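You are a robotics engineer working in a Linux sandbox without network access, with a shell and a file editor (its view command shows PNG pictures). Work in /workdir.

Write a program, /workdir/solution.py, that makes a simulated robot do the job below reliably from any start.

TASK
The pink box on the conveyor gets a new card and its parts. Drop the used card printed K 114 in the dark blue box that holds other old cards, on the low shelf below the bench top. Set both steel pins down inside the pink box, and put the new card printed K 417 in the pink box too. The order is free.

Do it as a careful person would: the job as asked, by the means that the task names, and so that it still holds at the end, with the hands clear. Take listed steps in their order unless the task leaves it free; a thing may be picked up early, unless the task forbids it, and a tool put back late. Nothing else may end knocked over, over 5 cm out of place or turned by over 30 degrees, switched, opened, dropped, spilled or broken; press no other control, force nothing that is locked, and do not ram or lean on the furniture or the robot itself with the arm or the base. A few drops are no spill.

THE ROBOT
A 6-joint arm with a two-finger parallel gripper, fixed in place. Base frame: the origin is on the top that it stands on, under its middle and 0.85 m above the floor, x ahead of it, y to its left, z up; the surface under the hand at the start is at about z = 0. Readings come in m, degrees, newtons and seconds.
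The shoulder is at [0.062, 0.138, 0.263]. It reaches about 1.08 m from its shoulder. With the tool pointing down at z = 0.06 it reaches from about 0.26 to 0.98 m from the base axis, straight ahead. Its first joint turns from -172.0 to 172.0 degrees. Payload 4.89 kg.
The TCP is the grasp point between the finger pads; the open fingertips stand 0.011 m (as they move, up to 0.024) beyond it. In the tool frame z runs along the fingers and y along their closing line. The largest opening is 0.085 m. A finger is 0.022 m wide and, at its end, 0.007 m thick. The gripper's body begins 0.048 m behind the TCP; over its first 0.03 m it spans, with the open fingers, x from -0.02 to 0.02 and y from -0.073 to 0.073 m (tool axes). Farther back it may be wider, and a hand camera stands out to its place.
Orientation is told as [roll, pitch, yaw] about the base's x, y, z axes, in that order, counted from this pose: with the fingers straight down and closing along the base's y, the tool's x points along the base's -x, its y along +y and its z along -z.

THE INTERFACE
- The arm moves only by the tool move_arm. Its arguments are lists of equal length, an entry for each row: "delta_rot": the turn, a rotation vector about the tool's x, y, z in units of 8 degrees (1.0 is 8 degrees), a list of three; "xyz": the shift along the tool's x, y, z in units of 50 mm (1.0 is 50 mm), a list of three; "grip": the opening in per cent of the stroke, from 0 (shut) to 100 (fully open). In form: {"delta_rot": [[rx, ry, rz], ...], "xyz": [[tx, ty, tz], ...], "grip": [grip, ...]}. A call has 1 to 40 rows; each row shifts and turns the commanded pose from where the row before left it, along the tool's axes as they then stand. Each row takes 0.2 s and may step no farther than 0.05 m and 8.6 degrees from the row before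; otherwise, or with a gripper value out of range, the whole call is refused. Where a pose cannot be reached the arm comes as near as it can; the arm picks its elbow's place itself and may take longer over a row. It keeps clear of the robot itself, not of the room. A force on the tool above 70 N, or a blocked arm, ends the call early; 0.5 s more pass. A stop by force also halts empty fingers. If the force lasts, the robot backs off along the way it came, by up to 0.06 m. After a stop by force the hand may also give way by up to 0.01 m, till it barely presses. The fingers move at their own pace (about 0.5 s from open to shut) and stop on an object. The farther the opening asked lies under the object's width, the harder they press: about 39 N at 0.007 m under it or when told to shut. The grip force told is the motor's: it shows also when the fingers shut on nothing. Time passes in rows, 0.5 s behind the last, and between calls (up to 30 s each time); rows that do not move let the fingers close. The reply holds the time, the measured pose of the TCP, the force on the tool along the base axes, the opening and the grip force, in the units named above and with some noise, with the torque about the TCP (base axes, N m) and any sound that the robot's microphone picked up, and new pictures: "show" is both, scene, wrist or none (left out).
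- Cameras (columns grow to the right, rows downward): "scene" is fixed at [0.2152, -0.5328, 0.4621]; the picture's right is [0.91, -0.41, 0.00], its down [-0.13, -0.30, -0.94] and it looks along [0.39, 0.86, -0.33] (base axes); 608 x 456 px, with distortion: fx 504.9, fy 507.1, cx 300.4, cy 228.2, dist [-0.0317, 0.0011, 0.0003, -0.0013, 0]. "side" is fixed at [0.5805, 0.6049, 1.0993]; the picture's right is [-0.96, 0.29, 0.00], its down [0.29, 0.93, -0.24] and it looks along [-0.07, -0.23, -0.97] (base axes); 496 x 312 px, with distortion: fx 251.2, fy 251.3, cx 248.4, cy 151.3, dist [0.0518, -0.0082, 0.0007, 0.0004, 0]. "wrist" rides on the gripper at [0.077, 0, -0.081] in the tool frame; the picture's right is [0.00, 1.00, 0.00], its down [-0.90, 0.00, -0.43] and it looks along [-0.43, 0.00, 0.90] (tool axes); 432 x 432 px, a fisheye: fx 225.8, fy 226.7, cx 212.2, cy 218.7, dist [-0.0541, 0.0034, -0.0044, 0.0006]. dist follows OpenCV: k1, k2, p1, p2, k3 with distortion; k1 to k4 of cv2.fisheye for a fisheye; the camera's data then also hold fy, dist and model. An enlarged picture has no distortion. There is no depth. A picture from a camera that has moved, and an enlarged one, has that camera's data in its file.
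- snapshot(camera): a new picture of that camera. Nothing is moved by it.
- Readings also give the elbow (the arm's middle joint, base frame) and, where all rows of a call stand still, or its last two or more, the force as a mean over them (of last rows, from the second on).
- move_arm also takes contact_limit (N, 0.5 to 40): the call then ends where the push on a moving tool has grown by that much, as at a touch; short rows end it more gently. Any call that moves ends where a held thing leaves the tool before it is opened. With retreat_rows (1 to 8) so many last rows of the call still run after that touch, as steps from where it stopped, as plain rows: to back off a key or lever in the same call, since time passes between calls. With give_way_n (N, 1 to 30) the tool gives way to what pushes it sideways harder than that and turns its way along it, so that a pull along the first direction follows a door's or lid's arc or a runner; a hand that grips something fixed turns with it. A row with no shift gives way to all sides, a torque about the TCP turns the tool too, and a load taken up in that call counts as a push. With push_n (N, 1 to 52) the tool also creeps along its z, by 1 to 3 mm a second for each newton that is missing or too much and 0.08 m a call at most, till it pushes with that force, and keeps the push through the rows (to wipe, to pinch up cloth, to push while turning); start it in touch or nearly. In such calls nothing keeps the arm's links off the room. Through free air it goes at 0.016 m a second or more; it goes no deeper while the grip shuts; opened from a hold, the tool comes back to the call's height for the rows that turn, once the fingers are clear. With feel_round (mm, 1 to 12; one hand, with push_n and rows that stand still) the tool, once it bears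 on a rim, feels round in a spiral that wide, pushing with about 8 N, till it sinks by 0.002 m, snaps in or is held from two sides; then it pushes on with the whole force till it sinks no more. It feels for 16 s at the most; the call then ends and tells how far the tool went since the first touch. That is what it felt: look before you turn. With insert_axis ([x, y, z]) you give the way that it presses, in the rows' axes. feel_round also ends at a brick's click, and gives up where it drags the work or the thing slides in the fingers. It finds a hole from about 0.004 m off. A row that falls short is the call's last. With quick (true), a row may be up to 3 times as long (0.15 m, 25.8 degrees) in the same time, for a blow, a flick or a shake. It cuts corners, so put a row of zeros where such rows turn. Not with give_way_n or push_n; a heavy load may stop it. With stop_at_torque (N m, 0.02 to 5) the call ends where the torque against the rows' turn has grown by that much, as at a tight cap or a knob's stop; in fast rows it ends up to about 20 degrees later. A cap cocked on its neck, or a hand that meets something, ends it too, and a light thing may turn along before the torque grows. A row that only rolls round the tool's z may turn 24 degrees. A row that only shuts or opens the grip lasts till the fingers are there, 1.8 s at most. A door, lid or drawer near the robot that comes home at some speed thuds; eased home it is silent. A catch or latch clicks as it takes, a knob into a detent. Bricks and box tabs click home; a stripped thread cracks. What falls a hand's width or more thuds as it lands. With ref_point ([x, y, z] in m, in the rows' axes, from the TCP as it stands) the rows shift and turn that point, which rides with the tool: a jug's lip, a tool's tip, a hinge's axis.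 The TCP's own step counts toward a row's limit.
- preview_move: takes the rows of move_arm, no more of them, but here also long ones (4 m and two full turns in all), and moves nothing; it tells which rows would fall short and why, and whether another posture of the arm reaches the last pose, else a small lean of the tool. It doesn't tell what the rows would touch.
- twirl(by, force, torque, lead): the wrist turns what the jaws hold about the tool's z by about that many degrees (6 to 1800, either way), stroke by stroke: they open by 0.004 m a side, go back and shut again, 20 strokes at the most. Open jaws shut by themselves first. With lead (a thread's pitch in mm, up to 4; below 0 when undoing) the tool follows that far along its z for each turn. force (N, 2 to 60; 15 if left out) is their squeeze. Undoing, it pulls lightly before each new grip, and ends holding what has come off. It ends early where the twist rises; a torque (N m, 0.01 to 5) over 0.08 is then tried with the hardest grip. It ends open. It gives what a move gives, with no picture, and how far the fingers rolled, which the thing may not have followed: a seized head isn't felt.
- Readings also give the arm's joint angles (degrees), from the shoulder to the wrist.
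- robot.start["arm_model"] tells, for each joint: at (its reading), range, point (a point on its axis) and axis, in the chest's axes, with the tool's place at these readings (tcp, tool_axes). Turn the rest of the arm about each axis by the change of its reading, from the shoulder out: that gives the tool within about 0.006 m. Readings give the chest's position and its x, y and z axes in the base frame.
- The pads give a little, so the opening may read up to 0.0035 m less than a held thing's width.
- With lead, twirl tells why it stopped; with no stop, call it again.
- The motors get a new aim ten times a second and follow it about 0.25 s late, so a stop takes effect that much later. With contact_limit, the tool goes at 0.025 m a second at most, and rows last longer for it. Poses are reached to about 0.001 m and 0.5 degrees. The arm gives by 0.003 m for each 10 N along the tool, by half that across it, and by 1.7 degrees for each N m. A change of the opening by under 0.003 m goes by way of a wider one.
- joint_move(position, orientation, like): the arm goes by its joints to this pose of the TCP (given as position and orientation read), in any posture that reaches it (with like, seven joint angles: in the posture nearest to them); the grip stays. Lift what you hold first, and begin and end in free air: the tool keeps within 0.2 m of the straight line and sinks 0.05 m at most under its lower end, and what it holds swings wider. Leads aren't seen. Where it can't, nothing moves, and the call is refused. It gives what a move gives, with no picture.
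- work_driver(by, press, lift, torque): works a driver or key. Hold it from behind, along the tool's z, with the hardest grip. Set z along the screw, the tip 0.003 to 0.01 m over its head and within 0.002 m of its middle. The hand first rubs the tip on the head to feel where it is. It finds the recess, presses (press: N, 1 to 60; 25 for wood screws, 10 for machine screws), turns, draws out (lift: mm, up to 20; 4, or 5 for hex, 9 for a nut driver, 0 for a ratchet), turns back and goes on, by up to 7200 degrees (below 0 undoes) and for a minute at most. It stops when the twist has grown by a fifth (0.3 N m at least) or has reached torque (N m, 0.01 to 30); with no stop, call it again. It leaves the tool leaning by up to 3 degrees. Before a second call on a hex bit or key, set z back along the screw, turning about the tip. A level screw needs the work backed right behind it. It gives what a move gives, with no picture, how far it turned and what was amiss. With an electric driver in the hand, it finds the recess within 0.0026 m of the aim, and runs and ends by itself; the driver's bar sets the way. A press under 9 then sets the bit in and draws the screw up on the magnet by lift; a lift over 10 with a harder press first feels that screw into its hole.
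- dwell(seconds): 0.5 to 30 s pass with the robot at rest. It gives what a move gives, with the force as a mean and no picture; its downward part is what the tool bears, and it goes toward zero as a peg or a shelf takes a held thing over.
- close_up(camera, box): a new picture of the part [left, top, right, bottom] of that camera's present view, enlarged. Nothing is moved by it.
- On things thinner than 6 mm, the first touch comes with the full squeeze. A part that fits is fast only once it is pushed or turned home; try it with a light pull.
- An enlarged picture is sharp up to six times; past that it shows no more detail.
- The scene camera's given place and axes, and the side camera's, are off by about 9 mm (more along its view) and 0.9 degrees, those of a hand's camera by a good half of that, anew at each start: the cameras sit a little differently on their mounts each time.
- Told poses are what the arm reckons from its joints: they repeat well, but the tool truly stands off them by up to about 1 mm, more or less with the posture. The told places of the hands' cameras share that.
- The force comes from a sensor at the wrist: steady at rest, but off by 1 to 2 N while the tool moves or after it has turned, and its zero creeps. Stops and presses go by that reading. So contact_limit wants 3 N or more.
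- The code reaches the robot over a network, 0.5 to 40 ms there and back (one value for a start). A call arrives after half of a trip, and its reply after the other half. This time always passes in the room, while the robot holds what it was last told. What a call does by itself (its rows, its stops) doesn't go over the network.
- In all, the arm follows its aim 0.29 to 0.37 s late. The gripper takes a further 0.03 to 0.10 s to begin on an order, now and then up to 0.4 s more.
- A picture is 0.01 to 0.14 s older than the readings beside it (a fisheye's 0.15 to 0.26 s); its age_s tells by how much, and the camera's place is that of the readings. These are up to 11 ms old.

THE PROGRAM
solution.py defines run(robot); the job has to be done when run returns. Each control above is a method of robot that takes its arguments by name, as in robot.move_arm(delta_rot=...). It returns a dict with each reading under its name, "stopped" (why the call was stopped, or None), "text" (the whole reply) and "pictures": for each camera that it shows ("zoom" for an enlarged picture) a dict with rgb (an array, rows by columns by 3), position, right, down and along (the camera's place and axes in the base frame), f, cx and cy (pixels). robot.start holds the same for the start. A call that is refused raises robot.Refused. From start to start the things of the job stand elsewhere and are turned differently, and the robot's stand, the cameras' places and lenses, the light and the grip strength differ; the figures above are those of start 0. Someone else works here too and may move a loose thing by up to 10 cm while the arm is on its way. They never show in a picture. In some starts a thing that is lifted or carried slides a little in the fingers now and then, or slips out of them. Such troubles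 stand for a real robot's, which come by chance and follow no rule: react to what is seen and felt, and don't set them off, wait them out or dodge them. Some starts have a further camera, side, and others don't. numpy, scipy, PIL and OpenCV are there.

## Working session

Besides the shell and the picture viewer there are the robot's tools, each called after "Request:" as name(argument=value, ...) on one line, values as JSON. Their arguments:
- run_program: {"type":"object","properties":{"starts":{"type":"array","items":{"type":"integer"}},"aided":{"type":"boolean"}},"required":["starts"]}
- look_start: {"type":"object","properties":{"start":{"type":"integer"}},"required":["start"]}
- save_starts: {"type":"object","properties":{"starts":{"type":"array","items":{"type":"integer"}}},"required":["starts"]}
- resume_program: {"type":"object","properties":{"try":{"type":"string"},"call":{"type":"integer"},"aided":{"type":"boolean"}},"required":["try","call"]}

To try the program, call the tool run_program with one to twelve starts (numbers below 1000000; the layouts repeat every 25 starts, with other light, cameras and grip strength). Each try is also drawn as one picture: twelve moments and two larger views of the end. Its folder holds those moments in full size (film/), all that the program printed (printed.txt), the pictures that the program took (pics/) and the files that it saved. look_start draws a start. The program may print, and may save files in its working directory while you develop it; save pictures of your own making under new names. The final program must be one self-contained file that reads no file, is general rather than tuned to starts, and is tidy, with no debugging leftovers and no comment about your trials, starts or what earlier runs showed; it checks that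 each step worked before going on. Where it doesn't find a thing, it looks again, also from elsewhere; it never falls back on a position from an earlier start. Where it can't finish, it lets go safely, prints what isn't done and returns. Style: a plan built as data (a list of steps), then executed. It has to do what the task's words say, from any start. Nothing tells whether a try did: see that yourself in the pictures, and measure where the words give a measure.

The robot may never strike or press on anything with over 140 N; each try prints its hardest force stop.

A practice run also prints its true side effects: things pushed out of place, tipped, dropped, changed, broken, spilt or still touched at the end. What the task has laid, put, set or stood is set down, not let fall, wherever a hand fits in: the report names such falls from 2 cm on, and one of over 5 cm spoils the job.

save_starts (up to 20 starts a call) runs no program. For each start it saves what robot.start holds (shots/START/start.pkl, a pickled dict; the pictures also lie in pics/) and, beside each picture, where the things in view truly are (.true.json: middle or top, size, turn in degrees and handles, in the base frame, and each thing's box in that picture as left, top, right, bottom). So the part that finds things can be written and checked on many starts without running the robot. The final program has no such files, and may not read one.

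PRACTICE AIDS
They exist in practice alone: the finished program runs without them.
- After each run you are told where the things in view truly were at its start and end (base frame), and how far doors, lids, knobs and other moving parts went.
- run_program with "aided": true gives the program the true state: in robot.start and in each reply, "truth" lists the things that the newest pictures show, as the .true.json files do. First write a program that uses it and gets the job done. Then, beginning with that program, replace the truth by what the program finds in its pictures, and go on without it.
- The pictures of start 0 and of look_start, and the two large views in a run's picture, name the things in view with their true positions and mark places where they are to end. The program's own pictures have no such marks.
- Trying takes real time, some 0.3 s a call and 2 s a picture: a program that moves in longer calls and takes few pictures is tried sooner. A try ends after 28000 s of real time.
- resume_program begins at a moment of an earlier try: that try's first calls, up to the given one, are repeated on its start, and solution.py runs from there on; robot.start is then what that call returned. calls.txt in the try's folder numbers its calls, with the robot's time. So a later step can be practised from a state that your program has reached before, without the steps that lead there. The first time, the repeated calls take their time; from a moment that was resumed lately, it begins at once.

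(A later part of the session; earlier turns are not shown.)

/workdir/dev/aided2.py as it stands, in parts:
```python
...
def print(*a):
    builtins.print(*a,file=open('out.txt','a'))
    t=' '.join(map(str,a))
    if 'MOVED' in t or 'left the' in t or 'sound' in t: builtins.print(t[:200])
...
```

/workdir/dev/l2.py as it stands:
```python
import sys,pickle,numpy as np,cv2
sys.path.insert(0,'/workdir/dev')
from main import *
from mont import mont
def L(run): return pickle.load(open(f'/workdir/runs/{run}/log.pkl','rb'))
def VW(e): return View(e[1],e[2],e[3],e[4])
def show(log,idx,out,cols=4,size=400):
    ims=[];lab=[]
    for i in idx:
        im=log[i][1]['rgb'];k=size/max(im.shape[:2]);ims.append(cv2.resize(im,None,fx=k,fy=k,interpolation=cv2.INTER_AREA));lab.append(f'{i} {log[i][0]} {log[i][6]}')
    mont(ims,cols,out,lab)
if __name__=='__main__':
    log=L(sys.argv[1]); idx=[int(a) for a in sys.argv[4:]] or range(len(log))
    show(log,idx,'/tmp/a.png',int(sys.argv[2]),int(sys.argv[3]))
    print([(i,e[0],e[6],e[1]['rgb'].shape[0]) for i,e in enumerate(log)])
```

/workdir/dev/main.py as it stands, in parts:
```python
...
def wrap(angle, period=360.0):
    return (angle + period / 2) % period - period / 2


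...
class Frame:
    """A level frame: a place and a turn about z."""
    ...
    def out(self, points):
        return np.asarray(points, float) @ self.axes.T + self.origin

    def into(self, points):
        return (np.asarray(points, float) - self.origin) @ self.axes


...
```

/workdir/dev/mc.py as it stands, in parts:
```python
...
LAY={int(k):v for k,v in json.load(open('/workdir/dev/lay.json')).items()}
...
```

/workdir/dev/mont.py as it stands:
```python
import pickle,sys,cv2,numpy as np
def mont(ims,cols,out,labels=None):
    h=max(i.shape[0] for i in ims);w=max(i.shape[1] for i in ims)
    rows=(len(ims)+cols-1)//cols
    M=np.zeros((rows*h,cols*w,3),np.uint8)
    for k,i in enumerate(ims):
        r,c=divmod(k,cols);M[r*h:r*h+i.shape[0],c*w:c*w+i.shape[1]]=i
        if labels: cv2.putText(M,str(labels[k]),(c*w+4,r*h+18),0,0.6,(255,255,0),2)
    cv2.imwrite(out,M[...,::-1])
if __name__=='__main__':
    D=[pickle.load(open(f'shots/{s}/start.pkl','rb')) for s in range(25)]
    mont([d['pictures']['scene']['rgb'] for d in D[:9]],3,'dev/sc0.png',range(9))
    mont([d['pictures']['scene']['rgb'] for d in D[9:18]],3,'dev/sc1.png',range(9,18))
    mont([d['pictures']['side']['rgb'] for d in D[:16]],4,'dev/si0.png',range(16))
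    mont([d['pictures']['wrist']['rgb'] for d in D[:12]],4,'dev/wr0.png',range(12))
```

Request:
run_program(starts=[249,256,257,259,258,239,226,227,230,225,241,228])

```text
start 249: the program ran to its end; ended at 236 s after 125 calls; force stops 0; side effects: none; picture: runs/031_start249/film.png
truly, at the start (base frame, m): used card middle [0.245, -0.47, 0.125], turned -90.0 degrees; small plastic box middle [0.376, -0.025, -0.223], turned -92.0 degrees; steel pin middle [0.146, -0.668, 0.027], turned -43.0 degrees; plastic box middle [0.7, 0.0, 0.074], turned -90.0 degrees; steel pin middle [0.143, -0.718, 0.027], turned -38.0 degrees; box card middle [0.33, -0.47, 0.125], turned -90.0 degrees; parts bin middle [0.275, -0.461, 0.063], turned -90.0 degrees
truly, at the end (base frame, m): used card middle [0.377, -0.027, -0.292], turned -2.0 degrees; small plastic box middle [0.376, -0.025, -0.223], turned -92.0 degrees; steel pin middle [0.684, -0.048, 0.027], turned -44.0 degrees; plastic box middle [0.7, 0.0, 0.074], turned -90.0 degrees; steel pin middle [0.618, -0.046, 0.027], turned -132.0 degrees; box card middle [0.768, -0.002, 0.004], turned -90.0 degrees; right card clip middle [0.612, -0.145, 0.06], turned to -0.0 degrees (shut 0.0, open 12.0); conveyor roller middle [0.705, -0.139, -0.025], turned to 0.0 degrees (shut 0.0, open 360.0); conveyor roller middle [0.705, -0.195, -0.025], turned to 0.0 degrees (shut 0.0, open 360.0); conveyor roller middle [0.705, -0.251, -0.025], turned to 0.0 degrees (shut 0.0, open 360.0); clamp jaw middle [1.007, 0.06, 0.068], slid to 0.0 (shut 0.0, open 0.04); conveyor roller middle [0.705, -0.305, -0.025], turned to 0.0 degrees (shut 0.0, open 360.0); conveyor roller middle [0.705, 0.197, -0.025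], turned to 0.0 degrees (shut 0.0, open 360.0)
truly, parts that move: right card clip turns from 0 (shut) to 12 (open) degrees: -0 at the start, -0 to -0 on the way, -0 at the end; conveyor roller turns from 0 (shut) to 360 (open) degrees: 0 at the start, 0 to 0 on the way, 0 at the end; conveyor roller turns from 0 (shut) to 360 (open) degrees: 0 at the start, 0 to 0 on the way, 0 at the end; conveyor roller turns from 0 (shut) to 360 (open) degrees: 0 at the start, 0 to 0 on the way, 0 at the end; conveyor roller turns from 0 (shut) to 360 (open) degrees: 0 at the start, 0 to 0 on the way, 0 at the end; conveyor roller turns from 0 (shut) to 360 (open) degrees: 0 at the start, 0 to 0 on the way, 0 at the end; conveyor roller turns from 0 (shut) to 360 (open) degrees: 0 at the start, 0 to 0 on the way, 0 at the end; conveyor roller turns from 0 (shut) to 360 (open) degrees: 0 at the start, 0 to 0 on the way, 0 at the end
All steps are done.

start 256: the program ran to its end; ended at 221 s after 125 calls; force stops 0; side effects: none; picture: runs/031_start256/film.png
truly, at the start (base frame, m): used card middle [0.195, -0.52, 0.125], turned -90.0 degrees; small plastic box middle [0.387, -0.079, -0.223], turned -141.0 degrees; steel pin middle [0.122, -0.718, 0.027], turned -43.0 degrees; plastic box middle [0.65, -0.05, 0.074], turned -90.0 degrees; steel pin middle [0.119, -0.768, 0.027], turned -38.0 degrees; box card middle [0.28, -0.52, 0.125], turned -90.0 degrees; right card clip middle [0.562, -0.195, 0.06], turned to -0.0 degrees (shut 0.0, open 12.0)
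truly, at the end (base frame, m): used card middle [0.358, -0.08, -0.292], turned -50.0 degrees; small plastic box middle [0.387, -0.079, -0.223], turned -141.0 degrees; steel pin middle [0.636, -0.097, 0.027], turned -44.0 degrees; plastic box middle [0.65, -0.05, 0.074], turned -90.0 degrees; steel pin middle [0.572, -0.1, 0.027], turned -128.0 degrees; box card middle [0.721, -0.052, 0.004], turned -90.0 degrees; right card clip middle [0.562, -0.195, 0.06], turned to -0.0 degrees (shut 0.0, open 12.0); conveyor roller middle [0.655, -0.189, -0.025], turned to 0.0 degrees (shut 0.0, open 360.0); conveyor roller middle [0.655, -0.245, -0.025], turned to 0.0 degrees (shut 0.0, open 360.0); conveyor roller middle [0.655, -0.301, -0.025], turned to 0.0 degrees (shut 0.0, open 360.0); clamp jaw middle [0.957, 0.01, 0.068], slid to 0.0 (shut 0.0, open 0.04); conveyor roller middle [0.655, -0.355, -0.025], turned to 0.0 degrees (shut 0.0, open 360.0); conveyor roller middle [0.655, 0.147, -0.025], turned to 0.0 degrees (shut 0.0, open 360.0)
truly, parts that move: right card clip turns from 0 (shut) to 12 (open) degrees: -0 at the start, -0 to -0 on the way, -0 at the end; conveyor roller turns from 0 (shut) to 360 (open) degrees: 0 at the start, 0 to 0 on the way, 0 at the end; conveyor roller turns from 0 (shut) to 360 (open) degrees: 0 at the start, 0 to 0 on the way, 0 at the end; conveyor roller turns from 0 (shut) to 360 (open) degrees: 0 at the start, 0 to 0 on the way, 0 at the end; conveyor roller turns from 0 (shut) to 360 (open) degrees: 0 at the start, 0 to 0 on the way, 0 at the end; conveyor roller turns from 0 (shut) to 360 (open) degrees: 0 at the start, 0 to 0 on the way, 0 at the end; conveyor roller turns from 0 (shut) to 360 (open) degrees: 0 at the start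, 0 to 0 on the way, 0 at the end; conveyor roller turns from 0 (shut) to 360 (open) degrees: 0 at the start, 0 to 0 on the way, 0 at the end
All steps are done.

start 257: the program ran to its end; ended at 235 s after 125 calls; force stops 0; side effects: none; picture: runs/031_start257/film.png
truly, at the start (base frame, m): used card middle [0.329, -0.053, 0.125], turned -45.0 degrees; small plastic box middle [0.151, 0.349, -0.223], turned -54.0 degrees; steel pin middle [0.365, -0.297, 0.027], turned 2.0 degrees; plastic box middle [0.318, 0.601, 0.074], turned -45.0 degrees; steel pin middle [0.398, -0.335, 0.027], turned 7.0 degrees; box card middle [0.389, 0.007, 0.125], turned -45.0 degrees; right card clip middle [0.359, 0.436, 0.06], turned to -0.0 degrees (shut 0.0, open 12.0)
truly, at the end (base frame, m): used card middle [0.142, 0.34, -0.292], turned 59.0 degrees; small plastic box middle [0.151, 0.349, -0.223], turned -54.0 degrees; steel pin middle [0.291, 0.513, 0.027], turned 1.0 degrees; plastic box middle [0.318, 0.601, 0.074], turned -45.0 degrees; steel pin middle [0.339, 0.558, 0.027], turned -84.0 degrees; box card middle [0.365, 0.65, 0.004], turned -45.0 degrees; right card clip middle [0.359, 0.436, 0.06], turned to -0.0 degrees (shut 0.0, open 12.0); conveyor roller middle [0.42, 0.506, -0.025], turned to 0.0 degrees (shut 0.0, open 360.0); conveyor roller middle [0.46, 0.467, -0.025], turned to 0.0 degrees (shut 0.0, open 360.0); conveyor roller middle [0.499, 0.427, -0.025], turned to 0.0 degrees (shut 0.0, open 360.0); clamp jaw middle [0.493, 0.861, 0.068], slid to 0.0 (shut 0.0, open 0.04); conveyor roller middle [0.537, 0.389, -0.025], turned to 0.0 degrees (shut 0.0, open 360.0); conveyor roller middle [0.182, 0.744, -0.025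], turned to 0.0 degrees (shut 0.0, open 360.0)
truly, parts that move: right card clip turns from 0 (shut) to 12 (open) degrees: -0 at the start, -0 to -0 on the way, -0 at the end; conveyor roller turns from 0 (shut) to 360 (open) degrees: 0 at the start, 0 to 0 on the way, 0 at the end; conveyor roller turns from 0 (shut) to 360 (open) degrees: 0 at the start, 0 to 0 on the way, 0 at the end; conveyor roller turns from 0 (shut) to 360 (open) degrees: 0 at the start, 0 to 0 on the way, 0 at the end; conveyor roller turns from 0 (shut) to 360 (open) degrees: 0 at the start, 0 to 0 on the way, 0 at the end; conveyor roller turns from 0 (shut) to 360 (open) degrees: 0 at the start, 0 to 0 on the way, 0 at the end; conveyor roller turns from 0 (shut) to 360 (open) degrees: 0 at the start, 0 to 0 on the way, 0 at the end; conveyor roller turns from 0 (shut) to 360 (open) degrees: 0 at the start, 0 to 0 on the way, 0 at the end
All steps are done.

start 259: the program ran to its end; ended at 227 s after 125 calls; force stops 0; side effects: none; picture: runs/031_start259/film.png
truly, at the start (base frame, m): used card middle [0.195, -0.62, 0.125], turned -90.0 degrees; small plastic box middle [0.383, -0.237, -0.223], turned -55.0 degrees; steel pin middle [0.084, -0.818, 0.027], turned -43.0 degrees; plastic box middle [0.65, -0.15, 0.074], turned -90.0 degrees; steel pin middle [0.081, -0.868, 0.027], turned -38.0 degrees; box card middle [0.28, -0.62, 0.125], turned -90.0 degrees
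truly, at the end (base frame, m): used card middle [0.366, -0.231, -0.286], turned 15.0 degrees; small plastic box middle [0.383, -0.237, -0.223], turned -55.0 degrees; steel pin middle [0.636, -0.196, 0.027], turned -44.0 degrees; plastic box middle [0.65, -0.15, 0.074], turned -90.0 degrees; steel pin middle [0.571, -0.194, 0.027], turned -129.0 degrees; box card middle [0.721, -0.151, 0.004], turned -90.0 degrees; conveyor roller middle [0.655, -0.289, -0.025], turned to 0.0 degrees (shut 0.0, open 360.0); conveyor roller middle [0.655, -0.345, -0.025], turned to 0.0 degrees (shut 0.0, open 360.0); conveyor roller middle [0.655, -0.401, -0.025], turned to 0.0 degrees (shut 0.0, open 360.0); clamp jaw middle [0.957, -0.09, 0.068], slid to 0.0 (shut 0.0, open 0.04); conveyor roller middle [0.655, -0.455, -0.025], turned to 0.0 degrees (shut 0.0, open 360.0); conveyor roller middle [0.655, 0.047, -0.025], turned to 0.0 degrees (shut 0.0, open 360.0)
truly, parts that move: right card clip turns from 0 (shut) to 12 (open) degrees: -0 at the start, -0 to -0 on the way, -0 at the end; conveyor roller turns from 0 (shut) to 360 (open) degrees: 0 at the start, 0 to 0 on the way, 0 at the end; conveyor roller turns from 0 (shut) to 360 (open) degrees: 0 at the start, 0 to 0 on the way, 0 at the end; conveyor roller turns from 0 (shut) to 360 (open) degrees: 0 at the start, 0 to 0 on the way, 0 at the end; conveyor roller turns from 0 (shut) to 360 (open) degrees: 0 at the start, 0 to 0 on the way, 0 at the end; conveyor roller turns from 0 (shut) to 360 (open) degrees: 0 at the start, 0 to 0 on the way, 0 at the end; conveyor roller turns from 0 (shut) to 360 (open) degrees: 0 at the start, 0 to 0 on the way, 0 at the end; conveyor roller turns from 0 (shut) to 360 (open) degrees: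 0 at the start, 0 to 0 on the way, 0 at the end
All steps are done.

start 258: the program ran to its end; ended at 218 s after 125 calls; force stops 0; side effects: none; picture: runs/031_start258/film.png
truly, at the start (base frame, m): used card middle [0.647, -0.3, 0.125], turned -45.0 degrees; small plastic box middle [0.498, 0.106, -0.223], turned 47.0 degrees; steel pin middle [0.78, -0.49, 0.027], turned 2.0 degrees; plastic box middle [0.636, 0.354, 0.074], turned -45.0 degrees; steel pin middle [0.813, -0.528, 0.027], turned 7.0 degrees; box card middle [0.707, -0.24, 0.125], turned -45.0 degrees; right card clip middle [0.677, 0.189, 0.06], turned to -0.0 degrees (shut 0.0, open 12.0)
truly, at the end (base frame, m): used card middle [0.491, 0.094, -0.292], turned -47.0 degrees; small plastic box middle [0.498, 0.106, -0.223], turned 47.0 degrees; steel pin middle [0.657, 0.311, 0.027], turned 1.0 degrees; plastic box middle [0.636, 0.354, 0.074], turned -45.0 degrees; steel pin middle [0.612, 0.265, 0.027], turned 7.0 degrees; box card middle [0.686, 0.402, 0.004], turned -45.0 degrees; right card clip middle [0.677, 0.189, 0.06], turned to -0.0 degrees (shut 0.0, open 12.0); conveyor roller middle [0.738, 0.259, -0.025], turned to 0.0 degrees (shut 0.0, open 360.0); conveyor roller middle [0.778, 0.22, -0.025], turned to 0.0 degrees (shut 0.0, open 360.0); conveyor roller middle [0.817, 0.18, -0.025], turned to 0.0 degrees (shut 0.0, open 360.0); clamp jaw middle [0.811, 0.613, 0.068], slid to 0.0 (shut 0.0, open 0.04); conveyor roller middle [0.856, 0.142, -0.025], turned to 0.0 degrees (shut 0.0, open 360.0); conveyor roller middle [0.5, 0.497, -0.025], turned to 0.0 degrees (shut 0.0, open 360.0)
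truly, parts that move: right card clip turns from 0 (shut) to 12 (open) degrees: -0 at the start, -0 to -0 on the way, -0 at the end; conveyor roller turns from 0 (shut) to 360 (open) degrees: 0 at the start, 0 to 0 on the way, 0 at the end; conveyor roller turns from 0 (shut) to 360 (open) degrees: 0 at the start, 0 to 0 on the way, 0 at the end; conveyor roller turns from 0 (shut) to 360 (open) degrees: 0 at the start, 0 to 0 on the way, 0 at the end; conveyor roller turns from 0 (shut) to 360 (open) degrees: 0 at the start, 0 to 0 on the way, 0 at the end; conveyor roller turns from 0 (shut) to 360 (open) degrees: 0 at the start, 0 to 0 on the way, 0 at the end; conveyor roller turns from 0 (shut) to 360 (open) degrees: 0 at the start, 0 to 0 on the way, 0 at the end; conveyor roller turns from 0 (shut) to 360 (open) degrees: 0 at the start, 0 to 0 on the way, 0 at the end
All steps are done.

start 239: the program ran to its end; ended at 229 s after 128 calls; force stops 0; side effects: none; picture: runs/031_start239/film.png
truly, at the start (base frame, m): used card middle [0.67, 0.245, 0.125], turned 0.0 degrees; small plastic box middle [0.235, 0.421, -0.223], turned -51.0 degrees; steel pin middle [0.868, 0.151, 0.027], turned 47.0 degrees; plastic box middle [0.2, 0.7, 0.074], turned 0.0 degrees; steel pin middle [0.918, 0.148, 0.027], turned 52.0 degrees; box card middle [0.67, 0.33, 0.125], turned 0.0 degrees; parts bin middle [0.661, 0.275, 0.063], turned 0.0 degrees; right card clip middle [0.345, 0.612, 0.06], turned to -0.0 degrees (shut 0.0, open 12.0)
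truly, at the end (base frame, m): used card middle [0.241, 0.4, -0.292], turned 53.0 degrees; small plastic box middle [0.235, 0.421, -0.223], turned -51.0 degrees; steel pin middle [0.243, 0.686, 0.027], turned 46.0 degrees; plastic box middle [0.2, 0.7, 0.074], turned 0.0 degrees; steel pin middle [0.242, 0.621, 0.027], turned -38.0 degrees; box card middle [0.2, 0.77, 0.004], turned 0.0 degrees; right card clip middle [0.345, 0.612, 0.06], turned to -0.0 degrees (shut 0.0, open 12.0); conveyor roller middle [0.339, 0.705, -0.025], turned to 0.0 degrees (shut 0.0, open 360.0); conveyor roller middle [0.395, 0.705, -0.025], turned to 0.0 degrees (shut 0.0, open 360.0); conveyor roller middle [0.451, 0.705, -0.025], turned to 0.0 degrees (shut 0.0, open 360.0); clamp jaw middle [0.14, 1.007, 0.068], slid to 0.0 (shut 0.0, open 0.04); conveyor roller middle [0.505, 0.705, -0.025], turned to 0.0 degrees (shut 0.0, open 360.0); conveyor roller middle [0.003, 0.705, -0.025], turned to 0.0 degrees (shut 0.0, open 360.0)
truly, parts that move: right card clip turns from 0 (shut) to 12 (open) degrees: -0 at the start, -0 to -0 on the way, -0 at the end; conveyor roller turns from 0 (shut) to 360 (open) degrees: 0 at the start, 0 to 0 on the way, 0 at the end; conveyor roller turns from 0 (shut) to 360 (open) degrees: 0 at the start, 0 to 0 on the way, 0 at the end; conveyor roller turns from 0 (shut) to 360 (open) degrees: 0 at the start, 0 to 0 on the way, 0 at the end; conveyor roller turns from 0 (shut) to 360 (open) degrees: 0 at the start, 0 to 0 on the way, 0 at the end; conveyor roller turns from 0 (shut) to 360 (open) degrees: 0 at the start, 0 to 0 on the way, 0 at the end; conveyor roller turns from 0 (shut) to 360 (open) degrees: 0 at the start, 0 to 0 on the way,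 0 at the end; conveyor roller turns from 0 (shut) to 360 (open) degrees: 0 at the start, 0 to 0 on the way, 0 at the end
All steps are done.

start 226: the program ran to its end; ended at 232 s after 125 calls; force stops 0; side effects: none; picture: runs/031_start226/film.png
truly, at the start (base frame, m): used card middle [0.647, -0.3, 0.125], turned -45.0 degrees; small plastic box middle [0.513, 0.073, -0.223], turned 126.0 degrees; steel pin middle [0.632, -0.595, 0.027], turned 2.0 degrees; plastic box middle [0.636, 0.354, 0.074], turned -45.0 degrees; steel pin middle [0.666, -0.633, 0.027], turned 7.0 degrees; box card middle [0.707, -0.24, 0.125], turned -45.0 degrees
truly, at the end (base frame, m): used card middle [0.519, 0.043, -0.292], turned 34.0 degrees; small plastic box middle [0.513, 0.073, -0.223], turned 126.0 degrees; steel pin middle [0.655, 0.31, 0.027], turned 1.0 degrees; plastic box middle [0.636, 0.354, 0.074], turned -45.0 degrees; steel pin middle [0.61, 0.264, 0.027], turned 97.0 degrees; box card middle [0.684, 0.402, 0.004], turned -45.0 degrees; right card clip middle [0.677, 0.189, 0.06], turned to -0.0 degrees (shut 0.0, open 12.0); conveyor roller middle [0.738, 0.259, -0.025], turned to 0.0 degrees (shut 0.0, open 360.0); conveyor roller middle [0.778, 0.22, -0.025], turned to 0.0 degrees (shut 0.0, open 360.0); conveyor roller middle [0.817, 0.18, -0.025], turned to 0.0 degrees (shut 0.0, open 360.0); clamp jaw middle [0.811, 0.613, 0.068], slid to 0.0 (shut 0.0, open 0.04); conveyor roller middle [0.856, 0.142, -0.025], turned to 0.0 degrees (shut 0.0, open 360.0); conveyor roller middle [0.5, 0.497, -0.025], turned to 0.0 degrees (shut 0.0, open 360.0)
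truly, parts that move: right card clip turns from 0 (shut) to 12 (open) degrees: -0 at the start, -0 to -0 on the way, -0 at the end; conveyor roller turns from 0 (shut) to 360 (open) degrees: 0 at the start, 0 to 0 on the way, 0 at the end; conveyor roller turns from 0 (shut) to 360 (open) degrees: 0 at the start, 0 to 0 on the way, 0 at the end; conveyor roller turns from 0 (shut) to 360 (open) degrees: 0 at the start, 0 to 0 on the way, 0 at the end; conveyor roller turns from 0 (shut) to 360 (open) degrees: 0 at the start, 0 to 0 on the way, 0 at the end; conveyor roller turns from 0 (shut) to 360 (open) degrees: 0 at the start, 0 to 0 on the way, 0 at the end; conveyor roller turns from 0 (shut) to 360 (open) degrees: 0 at the start, 0 to 0 on the way, 0 at the end; conveyor roller turns from 0 (shut) to 360 (open) degrees: 0 at the start, 0 to 0 on the way, 0 at the end
All steps are done.

start 227: the program ran to its end; ended at 266 s after 152 calls; force stops 0; side effects: none; picture: runs/031_start227/film.png
truly, at the start (base frame, m): used card middle [0.647, -0.3, 0.125], turned -45.0 degrees; small plastic box middle [0.499, 0.099, -0.223], turned -14.0 degrees; steel pin middle [0.693, -0.534, 0.027], turned 2.0 degrees; plastic box middle [0.636, 0.354, 0.074], turned -45.0 degrees; steel pin middle [0.727, -0.572, 0.027], turned 7.0 degrees; box card middle [0.707, -0.24, 0.125], turned -45.0 degrees; parts bin middle [0.662, -0.273, 0.063], turned -45.0 degrees
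truly, at the end (base frame, m): used card middle [0.486, 0.095, -0.292], turned 78.0 degrees; small plastic box middle [0.499, 0.099, -0.223], turned -14.0 degrees; steel pin middle [0.657, 0.312, 0.027], turned 1.0 degrees; plastic box middle [0.636, 0.354, 0.074], turned -45.0 degrees; steel pin middle [0.623, 0.255, 0.017], turned 141.0 degrees; box card middle [0.685, 0.404, 0.004], turned -45.0 degrees; conveyor roller middle [0.738, 0.259, -0.025], turned to 0.0 degrees (shut 0.0, open 360.0); conveyor roller middle [0.778, 0.22, -0.025], turned to 0.0 degrees (shut 0.0, open 360.0); conveyor roller middle [0.817, 0.18, -0.025], turned to 0.0 degrees (shut 0.0, open 360.0); clamp jaw middle [0.811, 0.613, 0.068], slid to 0.0 (shut 0.0, open 0.04); conveyor roller middle [0.856, 0.142, -0.025], turned to 0.0 degrees (shut 0.0, open 360.0); conveyor roller middle [0.5, 0.497, -0.025], turned to 0.0 degrees (shut 0.0, open 360.0)
truly, parts that move: right card clip turns from 0 (shut) to 12 (open) degrees: -0 at the start, -0 to -0 on the way, -0 at the end; conveyor roller turns from 0 (shut) to 360 (open) degrees: 0 at the start, 0 to 0 on the way, 0 at the end; conveyor roller turns from 0 (shut) to 360 (open) degrees: 0 at the start, 0 to 0 on the way, 0 at the end; conveyor roller turns from 0 (shut) to 360 (open) degrees: 0 at the start, 0 to 0 on the way, 0 at the end; conveyor roller turns from 0 (shut) to 360 (open) degrees: 0 at the start, 0 to 0 on the way, 0 at the end; conveyor roller turns from 0 (shut) to 360 (open) degrees: 0 at the start, 0 to 0 on the way, 0 at the end; conveyor roller turns from 0 (shut) to 360 (open) degrees: 0 at the start, 0 to 0 on the way, 0 at the end; conveyor roller turns from 0 (shut) to 360 (open) degrees: 0 at the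 start, 0 to 0 on the way, 0 at the end
slip 112 [0.772, -0.098, 0.3041] 0.0 26.0
set the second pin in the pink box: the fingers are empty
All steps are done.

start 230: the program ran to its end; ended at 227 s after 128 calls; force stops 0; side effects: none; picture: runs/031_start230/film.png
truly, at the start (base frame, m): used card middle [0.67, 0.245, 0.125], turned 0.0 degrees; small plastic box middle [0.334, 0.418, -0.223], turned 23.0 degrees; steel pin middle [0.868, 0.163, 0.027], turned 47.0 degrees; plastic box middle [0.2, 0.7, 0.074], turned 0.0 degrees; steel pin middle [0.918, 0.16, 0.027], turned 52.0 degrees; box card middle [0.67, 0.33, 0.125], turned 0.0 degrees; right card clip middle [0.345, 0.612, 0.06], turned to -0.0 degrees (shut 0.0, open 12.0)
truly, at the end (base frame, m): used card middle [0.309, 0.405, -0.292], turned 115.0 degrees; small plastic box middle [0.334, 0.418, -0.223], turned 23.0 degrees; steel pin middle [0.244, 0.687, 0.027], turned 46.0 degrees; plastic box middle [0.2, 0.7, 0.074], turned 0.0 degrees; steel pin middle [0.243, 0.622, 0.027], turned -38.0 degrees; box card middle [0.201, 0.773, 0.004], turned 0.0 degrees; right card clip middle [0.345, 0.612, 0.06], turned to -0.0 degrees (shut 0.0, open 12.0); conveyor roller middle [0.339, 0.705, -0.025], turned to 0.0 degrees (shut 0.0, open 360.0); conveyor roller middle [0.395, 0.705, -0.025], turned to 0.0 degrees (shut 0.0, open 360.0); conveyor roller middle [0.451, 0.705, -0.025], turned to 0.0 degrees (shut 0.0, open 360.0); clamp jaw middle [0.14, 1.007, 0.068], slid to 0.0 (shut 0.0, open 0.04); conveyor roller middle [0.505, 0.705, -0.025], turned to 0.0 degrees (shut 0.0, open 360.0); conveyor roller middle [0.003, 0.705, -0.025], turned to 0.0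 degrees (shut 0.0, open 360.0)
truly, parts that move: right card clip turns from 0 (shut) to 12 (open) degrees: -0 at the start, -0 to -0 on the way, -0 at the end; conveyor roller turns from 0 (shut) to 360 (open) degrees: 0 at the start, 0 to 0 on the way, 0 at the end; conveyor roller turns from 0 (shut) to 360 (open) degrees: 0 at the start, 0 to 0 on the way, 0 at the end; conveyor roller turns from 0 (shut) to 360 (open) degrees: 0 at the start, 0 to 0 on the way, 0 at the end; conveyor roller turns from 0 (shut) to 360 (open) degrees: 0 at the start, 0 to 0 on the way, 0 at the end; conveyor roller turns from 0 (shut) to 360 (open) degrees: 0 at the start, 0 to 0 on the way, 0 at the end; conveyor roller turns from 0 (shut) to 360 (open) degrees: 0 at the start, 0 to 0 on the way, 0 at the end; conveyor roller turns from 0 (shut) to 360 (open) degrees: 0 at the start, 0 to 0 on the way, 0 at the end
All steps are done.

start 225: the program ran to its end; ended at 236 s after 128 calls; force stops 0; side effects: none; picture: runs/031_start225/film.png
truly, at the start (base frame, m): used card middle [0.67, 0.245, 0.125], turned 0.0 degrees; small plastic box middle [0.315, 0.419, -0.223], turned -151.0 degrees; steel pin middle [0.868, 0.043, 0.027], turned 47.0 degrees; plastic box middle [0.2, 0.7, 0.074], turned 0.0 degrees; steel pin middle [0.918, 0.04, 0.027], turned 52.0 degrees; box card middle [0.67, 0.33, 0.125], turned 0.0 degrees
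truly, at the end (base frame, m): used card middle [0.29, 0.401, -0.292], turned 123.0 degrees; small plastic box middle [0.315, 0.419, -0.223], turned -151.0 degrees; steel pin middle [0.244, 0.684, 0.027], turned 46.0 degrees; plastic box middle [0.2, 0.7, 0.074], turned 0.0 degrees; steel pin middle [0.246, 0.619, 0.027], turned -38.0 degrees; box card middle [0.2, 0.769, 0.004], turned 0.0 degrees; right card clip middle [0.345, 0.612, 0.06], turned to -0.0 degrees (shut 0.0, open 12.0); conveyor roller middle [0.227, 0.705, -0.025], turned to 0.0 degrees (shut 0.0, open 360.0); conveyor roller middle [0.339, 0.705, -0.025], turned to 0.0 degrees (shut 0.0, open 360.0); conveyor roller middle [0.171, 0.705, -0.025], turned to 0.0 degrees (shut 0.0, open 360.0); conveyor roller middle [0.395, 0.705, -0.025], turned to 0.0 degrees (shut 0.0, open 360.0); conveyor roller middle [0.451, 0.705, -0.025], turned to 0.0 degrees (shut 0.0, open 360.0); drive roller middle [0.059, 0.705, -0.025], turned to 0.0 degrees (shut 0.0, open 360.0); clamp jaw middle [0.14, 1.007, 0.068], slid to 0.0 (shut 0.0, open 0.04); conveyor roller middle [0.505, 0.705, -0.025], turned to 0.0 degrees (shut 0.0, open 360.0); conveyor roller middle [0.003, 0.705, -0.025], turned to 0.0 degrees (shut 0.0, open 360.0)
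truly, parts that move: right card clip turns from 0 (shut) to 12 (open) degrees: -0 at the start, -0 to -0 on the way, -0 at the end; conveyor roller turns from 0 (shut) to 360 (open) degrees: 0 at the start, 0 to 0 on the way, 0 at the end; conveyor roller turns from 0 (shut) to 360 (open) degrees: 0 at the start, 0 to 0 on the way, 0 at the end; conveyor roller turns from 0 (shut) to 360 (open) degrees: 0 at the start, 0 to 0 on the way, 0 at the end; conveyor roller turns from 0 (shut) to 360 (open) degrees: 0 at the start, 0 to 0 on the way, 0 at the end; conveyor roller turns from 0 (shut) to 360 (open) degrees: 0 at the start, 0 to 0 on the way, 0 at the end; conveyor roller turns from 0 (shut) to 360 (open) degrees: 0 at the start, 0 to 0 on the way, 0 at the end; conveyor roller turns from 0 (shut) to 360 (open) degrees: 0 at the start, 0 to 0 on the way, 0 at the end
All steps are done.

start 241: the program ran to its end; ended at 225 s after 125 calls; force stops 0; side effects: none; picture: runs/031_start241/film.png
truly, at the start (base frame, m): used card middle [0.647, -0.3, 0.125], turned -45.0 degrees; small plastic box middle [0.508, 0.064, -0.223], turned -19.0 degrees; steel pin middle [0.637, -0.59, 0.027], turned 2.0 degrees; plastic box middle [0.636, 0.354, 0.074], turned -45.0 degrees; steel pin middle [0.671, -0.628, 0.027], turned 7.0 degrees; box card middle [0.707, -0.24, 0.125], turned -45.0 degrees; right card clip middle [0.677, 0.189, 0.06], turned to -0.0 degrees (shut 0.0, open 12.0)
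truly, at the end (base frame, m): used card middle [0.505, 0.061, -0.292], turned 73.0 degrees; small plastic box middle [0.508, 0.064, -0.223], turned -19.0 degrees; steel pin middle [0.658, 0.312, 0.027], turned 1.0 degrees; plastic box middle [0.636, 0.354, 0.074], turned -45.0 degrees; steel pin middle [0.613, 0.265, 0.027], turned 97.0 degrees; box card middle [0.686, 0.404, 0.004], turned -44.0 degrees; right card clip middle [0.677, 0.189, 0.06], turned to -0.0 degrees (shut 0.0, open 12.0); conveyor roller middle [0.738, 0.259, -0.025], turned to 0.0 degrees (shut 0.0, open 360.0); conveyor roller middle [0.778, 0.22, -0.025], turned to 0.0 degrees (shut 0.0, open 360.0); conveyor roller middle [0.817, 0.18, -0.025], turned to 0.0 degrees (shut 0.0, open 360.0); clamp jaw middle [0.811, 0.613, 0.068], slid to 0.0 (shut 0.0, open 0.04); conveyor roller middle [0.856, 0.142, -0.025], turned to 0.0 degrees (shut 0.0, open 360.0); conveyor roller middle [0.5, 0.497, -0.025], turned to 0.0 degrees (shut 0.0, open 360.0)
truly, parts that move: right card clip turns from 0 (shut) to 12 (open) degrees: -0 at the start, -0 to -0 on the way, -0 at the end; conveyor roller turns from 0 (shut) to 360 (open) degrees: 0 at the start, 0 to 0 on the way, 0 at the end; conveyor roller turns from 0 (shut) to 360 (open) degrees: 0 at the start, 0 to 0 on the way, 0 at the end; conveyor roller turns from 0 (shut) to 360 (open) degrees: 0 at the start, 0 to 0 on the way, 0 at the end; conveyor roller turns from 0 (shut) to 360 (open) degrees: 0 at the start, 0 to 0 on the way, 0 at the end; conveyor roller turns from 0 (shut) to 360 (open) degrees: 0 at the start, 0 to 0 on the way, 0 at the end; conveyor roller turns from 0 (shut) to 360 (open) degrees: 0 at the start, 0 to 0 on the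 way, 0 at the end; conveyor roller turns from 0 (shut) to 360 (open) degrees: 0 at the start, 0 to 0 on the way, 0 at the end
All steps are done.

start 228: the program ran to its end; ended at 411 s after 244 calls; force stops 0; side effects: none; picture: runs/031_start228/film.png
truly, at the start (base frame, m): used card middle [0.647, -0.301, 0.125], turned -45.0 degrees; small plastic box middle [0.512, 0.047, -0.223], turned -179.0 degrees; steel pin middle [0.659, -0.568, 0.027], turned 2.0 degrees; plastic box middle [0.636, 0.354, 0.074], turned -45.0 degrees; steel pin middle [0.692, -0.606, 0.027], turned 7.0 degrees; box card middle [0.707, -0.24, 0.125], turned -45.0 degrees
truly, at the end (base frame, m): used card middle [0.507, 0.043, -0.292], turned 90.0 degrees; small plastic box middle [0.512, 0.047, -0.223], turned -179.0 degrees; steel pin middle [0.655, 0.312, 0.027], turned 0.0 degrees; plastic box middle [0.635, 0.355, 0.074], turned -45.0 degrees; steel pin middle [0.609, 0.268, 0.016], turned -112.0 degrees; box card middle [0.685, 0.403, 0.004], turned -45.0 degrees; left card clip middle [0.596, 0.52, 0.06], turned to -0.0 degrees (shut 0.0, open 12.0); conveyor roller middle [0.738, 0.259, -0.025], turned to 0.0 degrees (shut 0.0, open 360.0); conveyor roller middle [0.778, 0.219, -0.025], turned to -5.3 degrees (shut 0.0, open 360.0); conveyor roller middle [0.817, 0.18, -0.025], turned to 4.4 degrees (shut 0.0, open 360.0); drive roller middle [0.54, 0.457, -0.025], turned to 0.0 degrees (shut 0.0, open 360.0); clamp jaw middle [0.812, 0.613, 0.068], slid to 0.0 (shut 0.0, open 0.04); conveyor roller middle [0.856, 0.141, -0.025], turned to 0.0 degrees (shut 0.0, open 360.0); conveyor roller middle [0.501, 0.496, -0.025], turned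 to 0.0 degrees (shut 0.0, open 360.0)
truly, parts that move: right card clip turns from 0 (shut) to 12 (open) degrees: -0 at the start, -0 to -0 on the way, -0 at the end; conveyor roller turns from 0 (shut) to 360 (open) degrees: 0 at the start, 0 to 0 on the way, 0 at the end; conveyor roller turns from 0 (shut) to 360 (open) degrees: 0 at the start, 0 to 0 on the way, 0 at the end; conveyor roller turns from 0 (shut) to 360 (open) degrees: 0 at the start, 0 to 0 on the way, 0 at the end; conveyor roller turns from 0 (shut) to 360 (open) degrees: 0 at the start, -5.3 to 0 on the way, -5.3 at the end; conveyor roller turns from 0 (shut) to 360 (open) degrees: 0 at the start, 0 to 0 on the way, 0 at the end; conveyor roller turns from 0 (shut) to 360 (open) degrees: 0 at the start, 0 to 0 on the way, 0 at the end; conveyor roller turns from 0 (shut) to 360 (open) degrees: 0 at the start, 0 to 4.4 on the way, 4.4 at the end
slip 112 [0.737, 0.1933, 0.3532] 0.0 28.9
set the second pin in the pink box: the fingers are empty
All steps are done.
```

```bash
cd /workdir && cp dev/main.py dev/main_v4.py; sed -n '/left the tool/,$p' runs/031_start228/out.txt | grep -v "spot_pins \[\]" | cut -c1-190; grep -c preview runs/031_*/out.txt | sed 's/.*start//; s/.out.txt//' | paste -sd' '; for d in runs/031_*; do sed -n '/drop_poses/,/STEP lay/p' $d/out.txt | grep stop | cut -c1-150; done
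```

```text
  stop 112 204.8 stopped in row 33: the held thing left the tool; the commanded pose is [0.737, 0.1933, 0.3532] [-0.6, -0.4, -2.0] 0.0 28.9 None
  115 match_box ('is_red', 0.9, 134, array([ 0.714, -0.586,  0.035])) 0.6s
  130 spot_pins [(0.23, 129, np.float64(0.725))] 0.7s
  198 spot_pins [(0.6, None, np.float64(0.656))] 2.3s
  stop 227 382.3 stopped in row 1: the force on the tool changed by as much as was aske [0.7249, 0.146, 0.0222] [0.1, 0.5, 1.7] 0.024 0.1 None
  take 228 383.7 [0.7247, 0.1461, 0.0228, -0.1, -14.9, 129.4] 0.0195 35.5
  route 230 386.3 [[0.24, -0.09], [0.21, -0.07], [0.18, -0.06], [0.16, -0.05], [0.13, -0.03], [0.1, -0.02], [0.08, 0.0]]
  232 match_box ('is_pink', 0.86, 134, array([0.635, 0.354, 0.148])) 0.7s
  route 233 394.6 [[0.08, 0.0], [0.07, -0.01], [0.07, -0.03], [0.06, -0.04], [0.06, -0.05], [0.05, -0.07], [0.05, -0.08]]
  stop 235 402.0 stopped in row 4: the force on the tool changed by as much as was aske [0.6128, 0.2638, 0.0408] [0.4, 0.0, 0.1] 0.0192 35.6 None
  240 spot_pins [(0.37, -45, np.float64(0.61))] 0.5s
STEP check the pink box 240 407.1
  244 read_cards [('K 417', 96, 314.1, array([0.686, 0.402, 0.004]))] 1.0s
  244 spot_pins [(0.67, None, np.float64(0.655)), (0.31, -45, np.float64(0.609)), (0.29, 45, np.float64(0.637)), (0.28, 225, np.float64(0.726))] 4.7s
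STEP lift the hand clear 244 410.7
225:0 226:0 227:0 228:0 230:0 239:0 241:0 249:0 256:0 257:0 258:0 259:0
```

```bash
cd /workdir && python dev/l2.py 028_start228 3 432 16 27 28 | grep -oE "\(2[5-9][^)]*\)" | paste -sd' '
```

```text
Traceback (most recent call last):
  File "/workdir/dev/l2.py", line 13, in <module>
    log=L(sys.argv[1]); idx=[int(a) for a in sys.argv[4:]] or range(len(log))
  File "/workdir/dev/l2.py", line 5, in L
    def L(run): return pickle.load(open(f'/workdir/runs/{run}/log.pkl','rb'))
                                   ~~~~^^^^^^^^^^^^^^^^^^^^^^^^^^^^^^^^^^^^^
FileNotFoundError: [Errno 2] No such file or directory: '/workdir/runs/028_start228/log.pkl'
```

View /tmp/a.png

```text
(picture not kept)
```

```bash
cd /workdir && cat > dev/mc2.py <<'E'
from mc import *
import mc
base=dict(LAY); r=np.random.default_rng(1)
loc=np.array([Frame(v['plastic box'][0],v['plastic box'][1]).into(v['small plastic box'][0]) for v in base.values()])
print(loc.min(0).round(3),loc.max(0).round(3))
for n in range(100):
    v=base[n%25]; st=Frame(*v['plastic box']); p=np.clip(loc[n%25]+np.r_[r.normal(0,0.03),r.normal(0,0.02),0],loc.min(0),loc.max(0))
    LAY[100+n]={'plastic box':v['plastic box'],'small plastic box':(st.out(p),v['small plastic box'][1]+r.normal(0,40))}
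R=Pool().map(one,[(100+n,0) for n in range(100)])
print(np.percentile([x[1] for x in R],[50,75,90,95]).round(3))
for x in R:
    if x[1]>0.024:
        v=LAY[x[0]]; st=Frame(*v['plastic box']); print(x[0]%25,round(x[1],3),x[2:5],st.into(v['small plastic box'][0])[:2].round(3),round(wrap(v['small plastic box'][1]+90-st.yaw,180)))
E
cd dev && time python mc2.py; cd ..; python -m pyflakes dev/main.py 2>&1 | head; python - <<'E'
import ast,re
s=open('/workdir/dev/main.py').read(); t=ast.parse(s)
names={n.name for n in ast.walk(t) if isinstance(n,(ast.FunctionDef,ast.ClassDef))}|{n.id for n in ast.walk(t) if isinstance(n,ast.Name)}|{n.attr for n in ast.walk(t) if isinstance(n,ast.Attribute) and isinstance(n.ctx,ast.Store)}
print([n for n in names if len(re.findall(r'\b'+n+r'\b',s))<2])
for f in ast.walk(t):
    if isinstance(f,ast.FunctionDef):
        st={n.id for n in ast.walk(f) if isinstance(n,ast.Name) and isinstance(n.ctx,ast.Store)}|{a.arg for a in f.args.args}
        ld={n.id for n in ast.walk(f) if isinstance(n,ast.Name) and isinstance(n.ctx,ast.Load)}
        if st-ld-{'_','self'}: print(f.name,st-ld-{'_','self'})
E
```

```text
[-0.005 -0.374 -0.297] [ 0.138 -0.263 -0.297]
[0.001 0.006 0.017 0.025]
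23 0.034 (17, -12, 46) [ 0.043 -0.263] 6
6 9 (0, 0, 0) [ 0.079 -0.263] -51
9 0.025 (8, -12, 17) [ 0.08  -0.264] -6
9 0.03 (11, -12, 28) [ 0.048 -0.264] -2
6 0.028 (14, -21, 26) [ 0.039 -0.263] 15
23 0.025 (-10, -17, 15) [ 0.039 -0.274] -13
python3.13: No module named pyflakes
['bool', 'run', 'next', 'map', 'Exception', 'property', 'reversed']
spot_pins {'fit'}
real	2m23.129s
user	4m28.382s
sys	0m6.480s
```

```bash
cd /workdir && cp dev/main.py solution.py && python -c "import solution" && awk 'length>120' solution.py | wc -l && grep -nE "truth|open\(|pickle|start [0-9]" solution.py
```

```text
0
```

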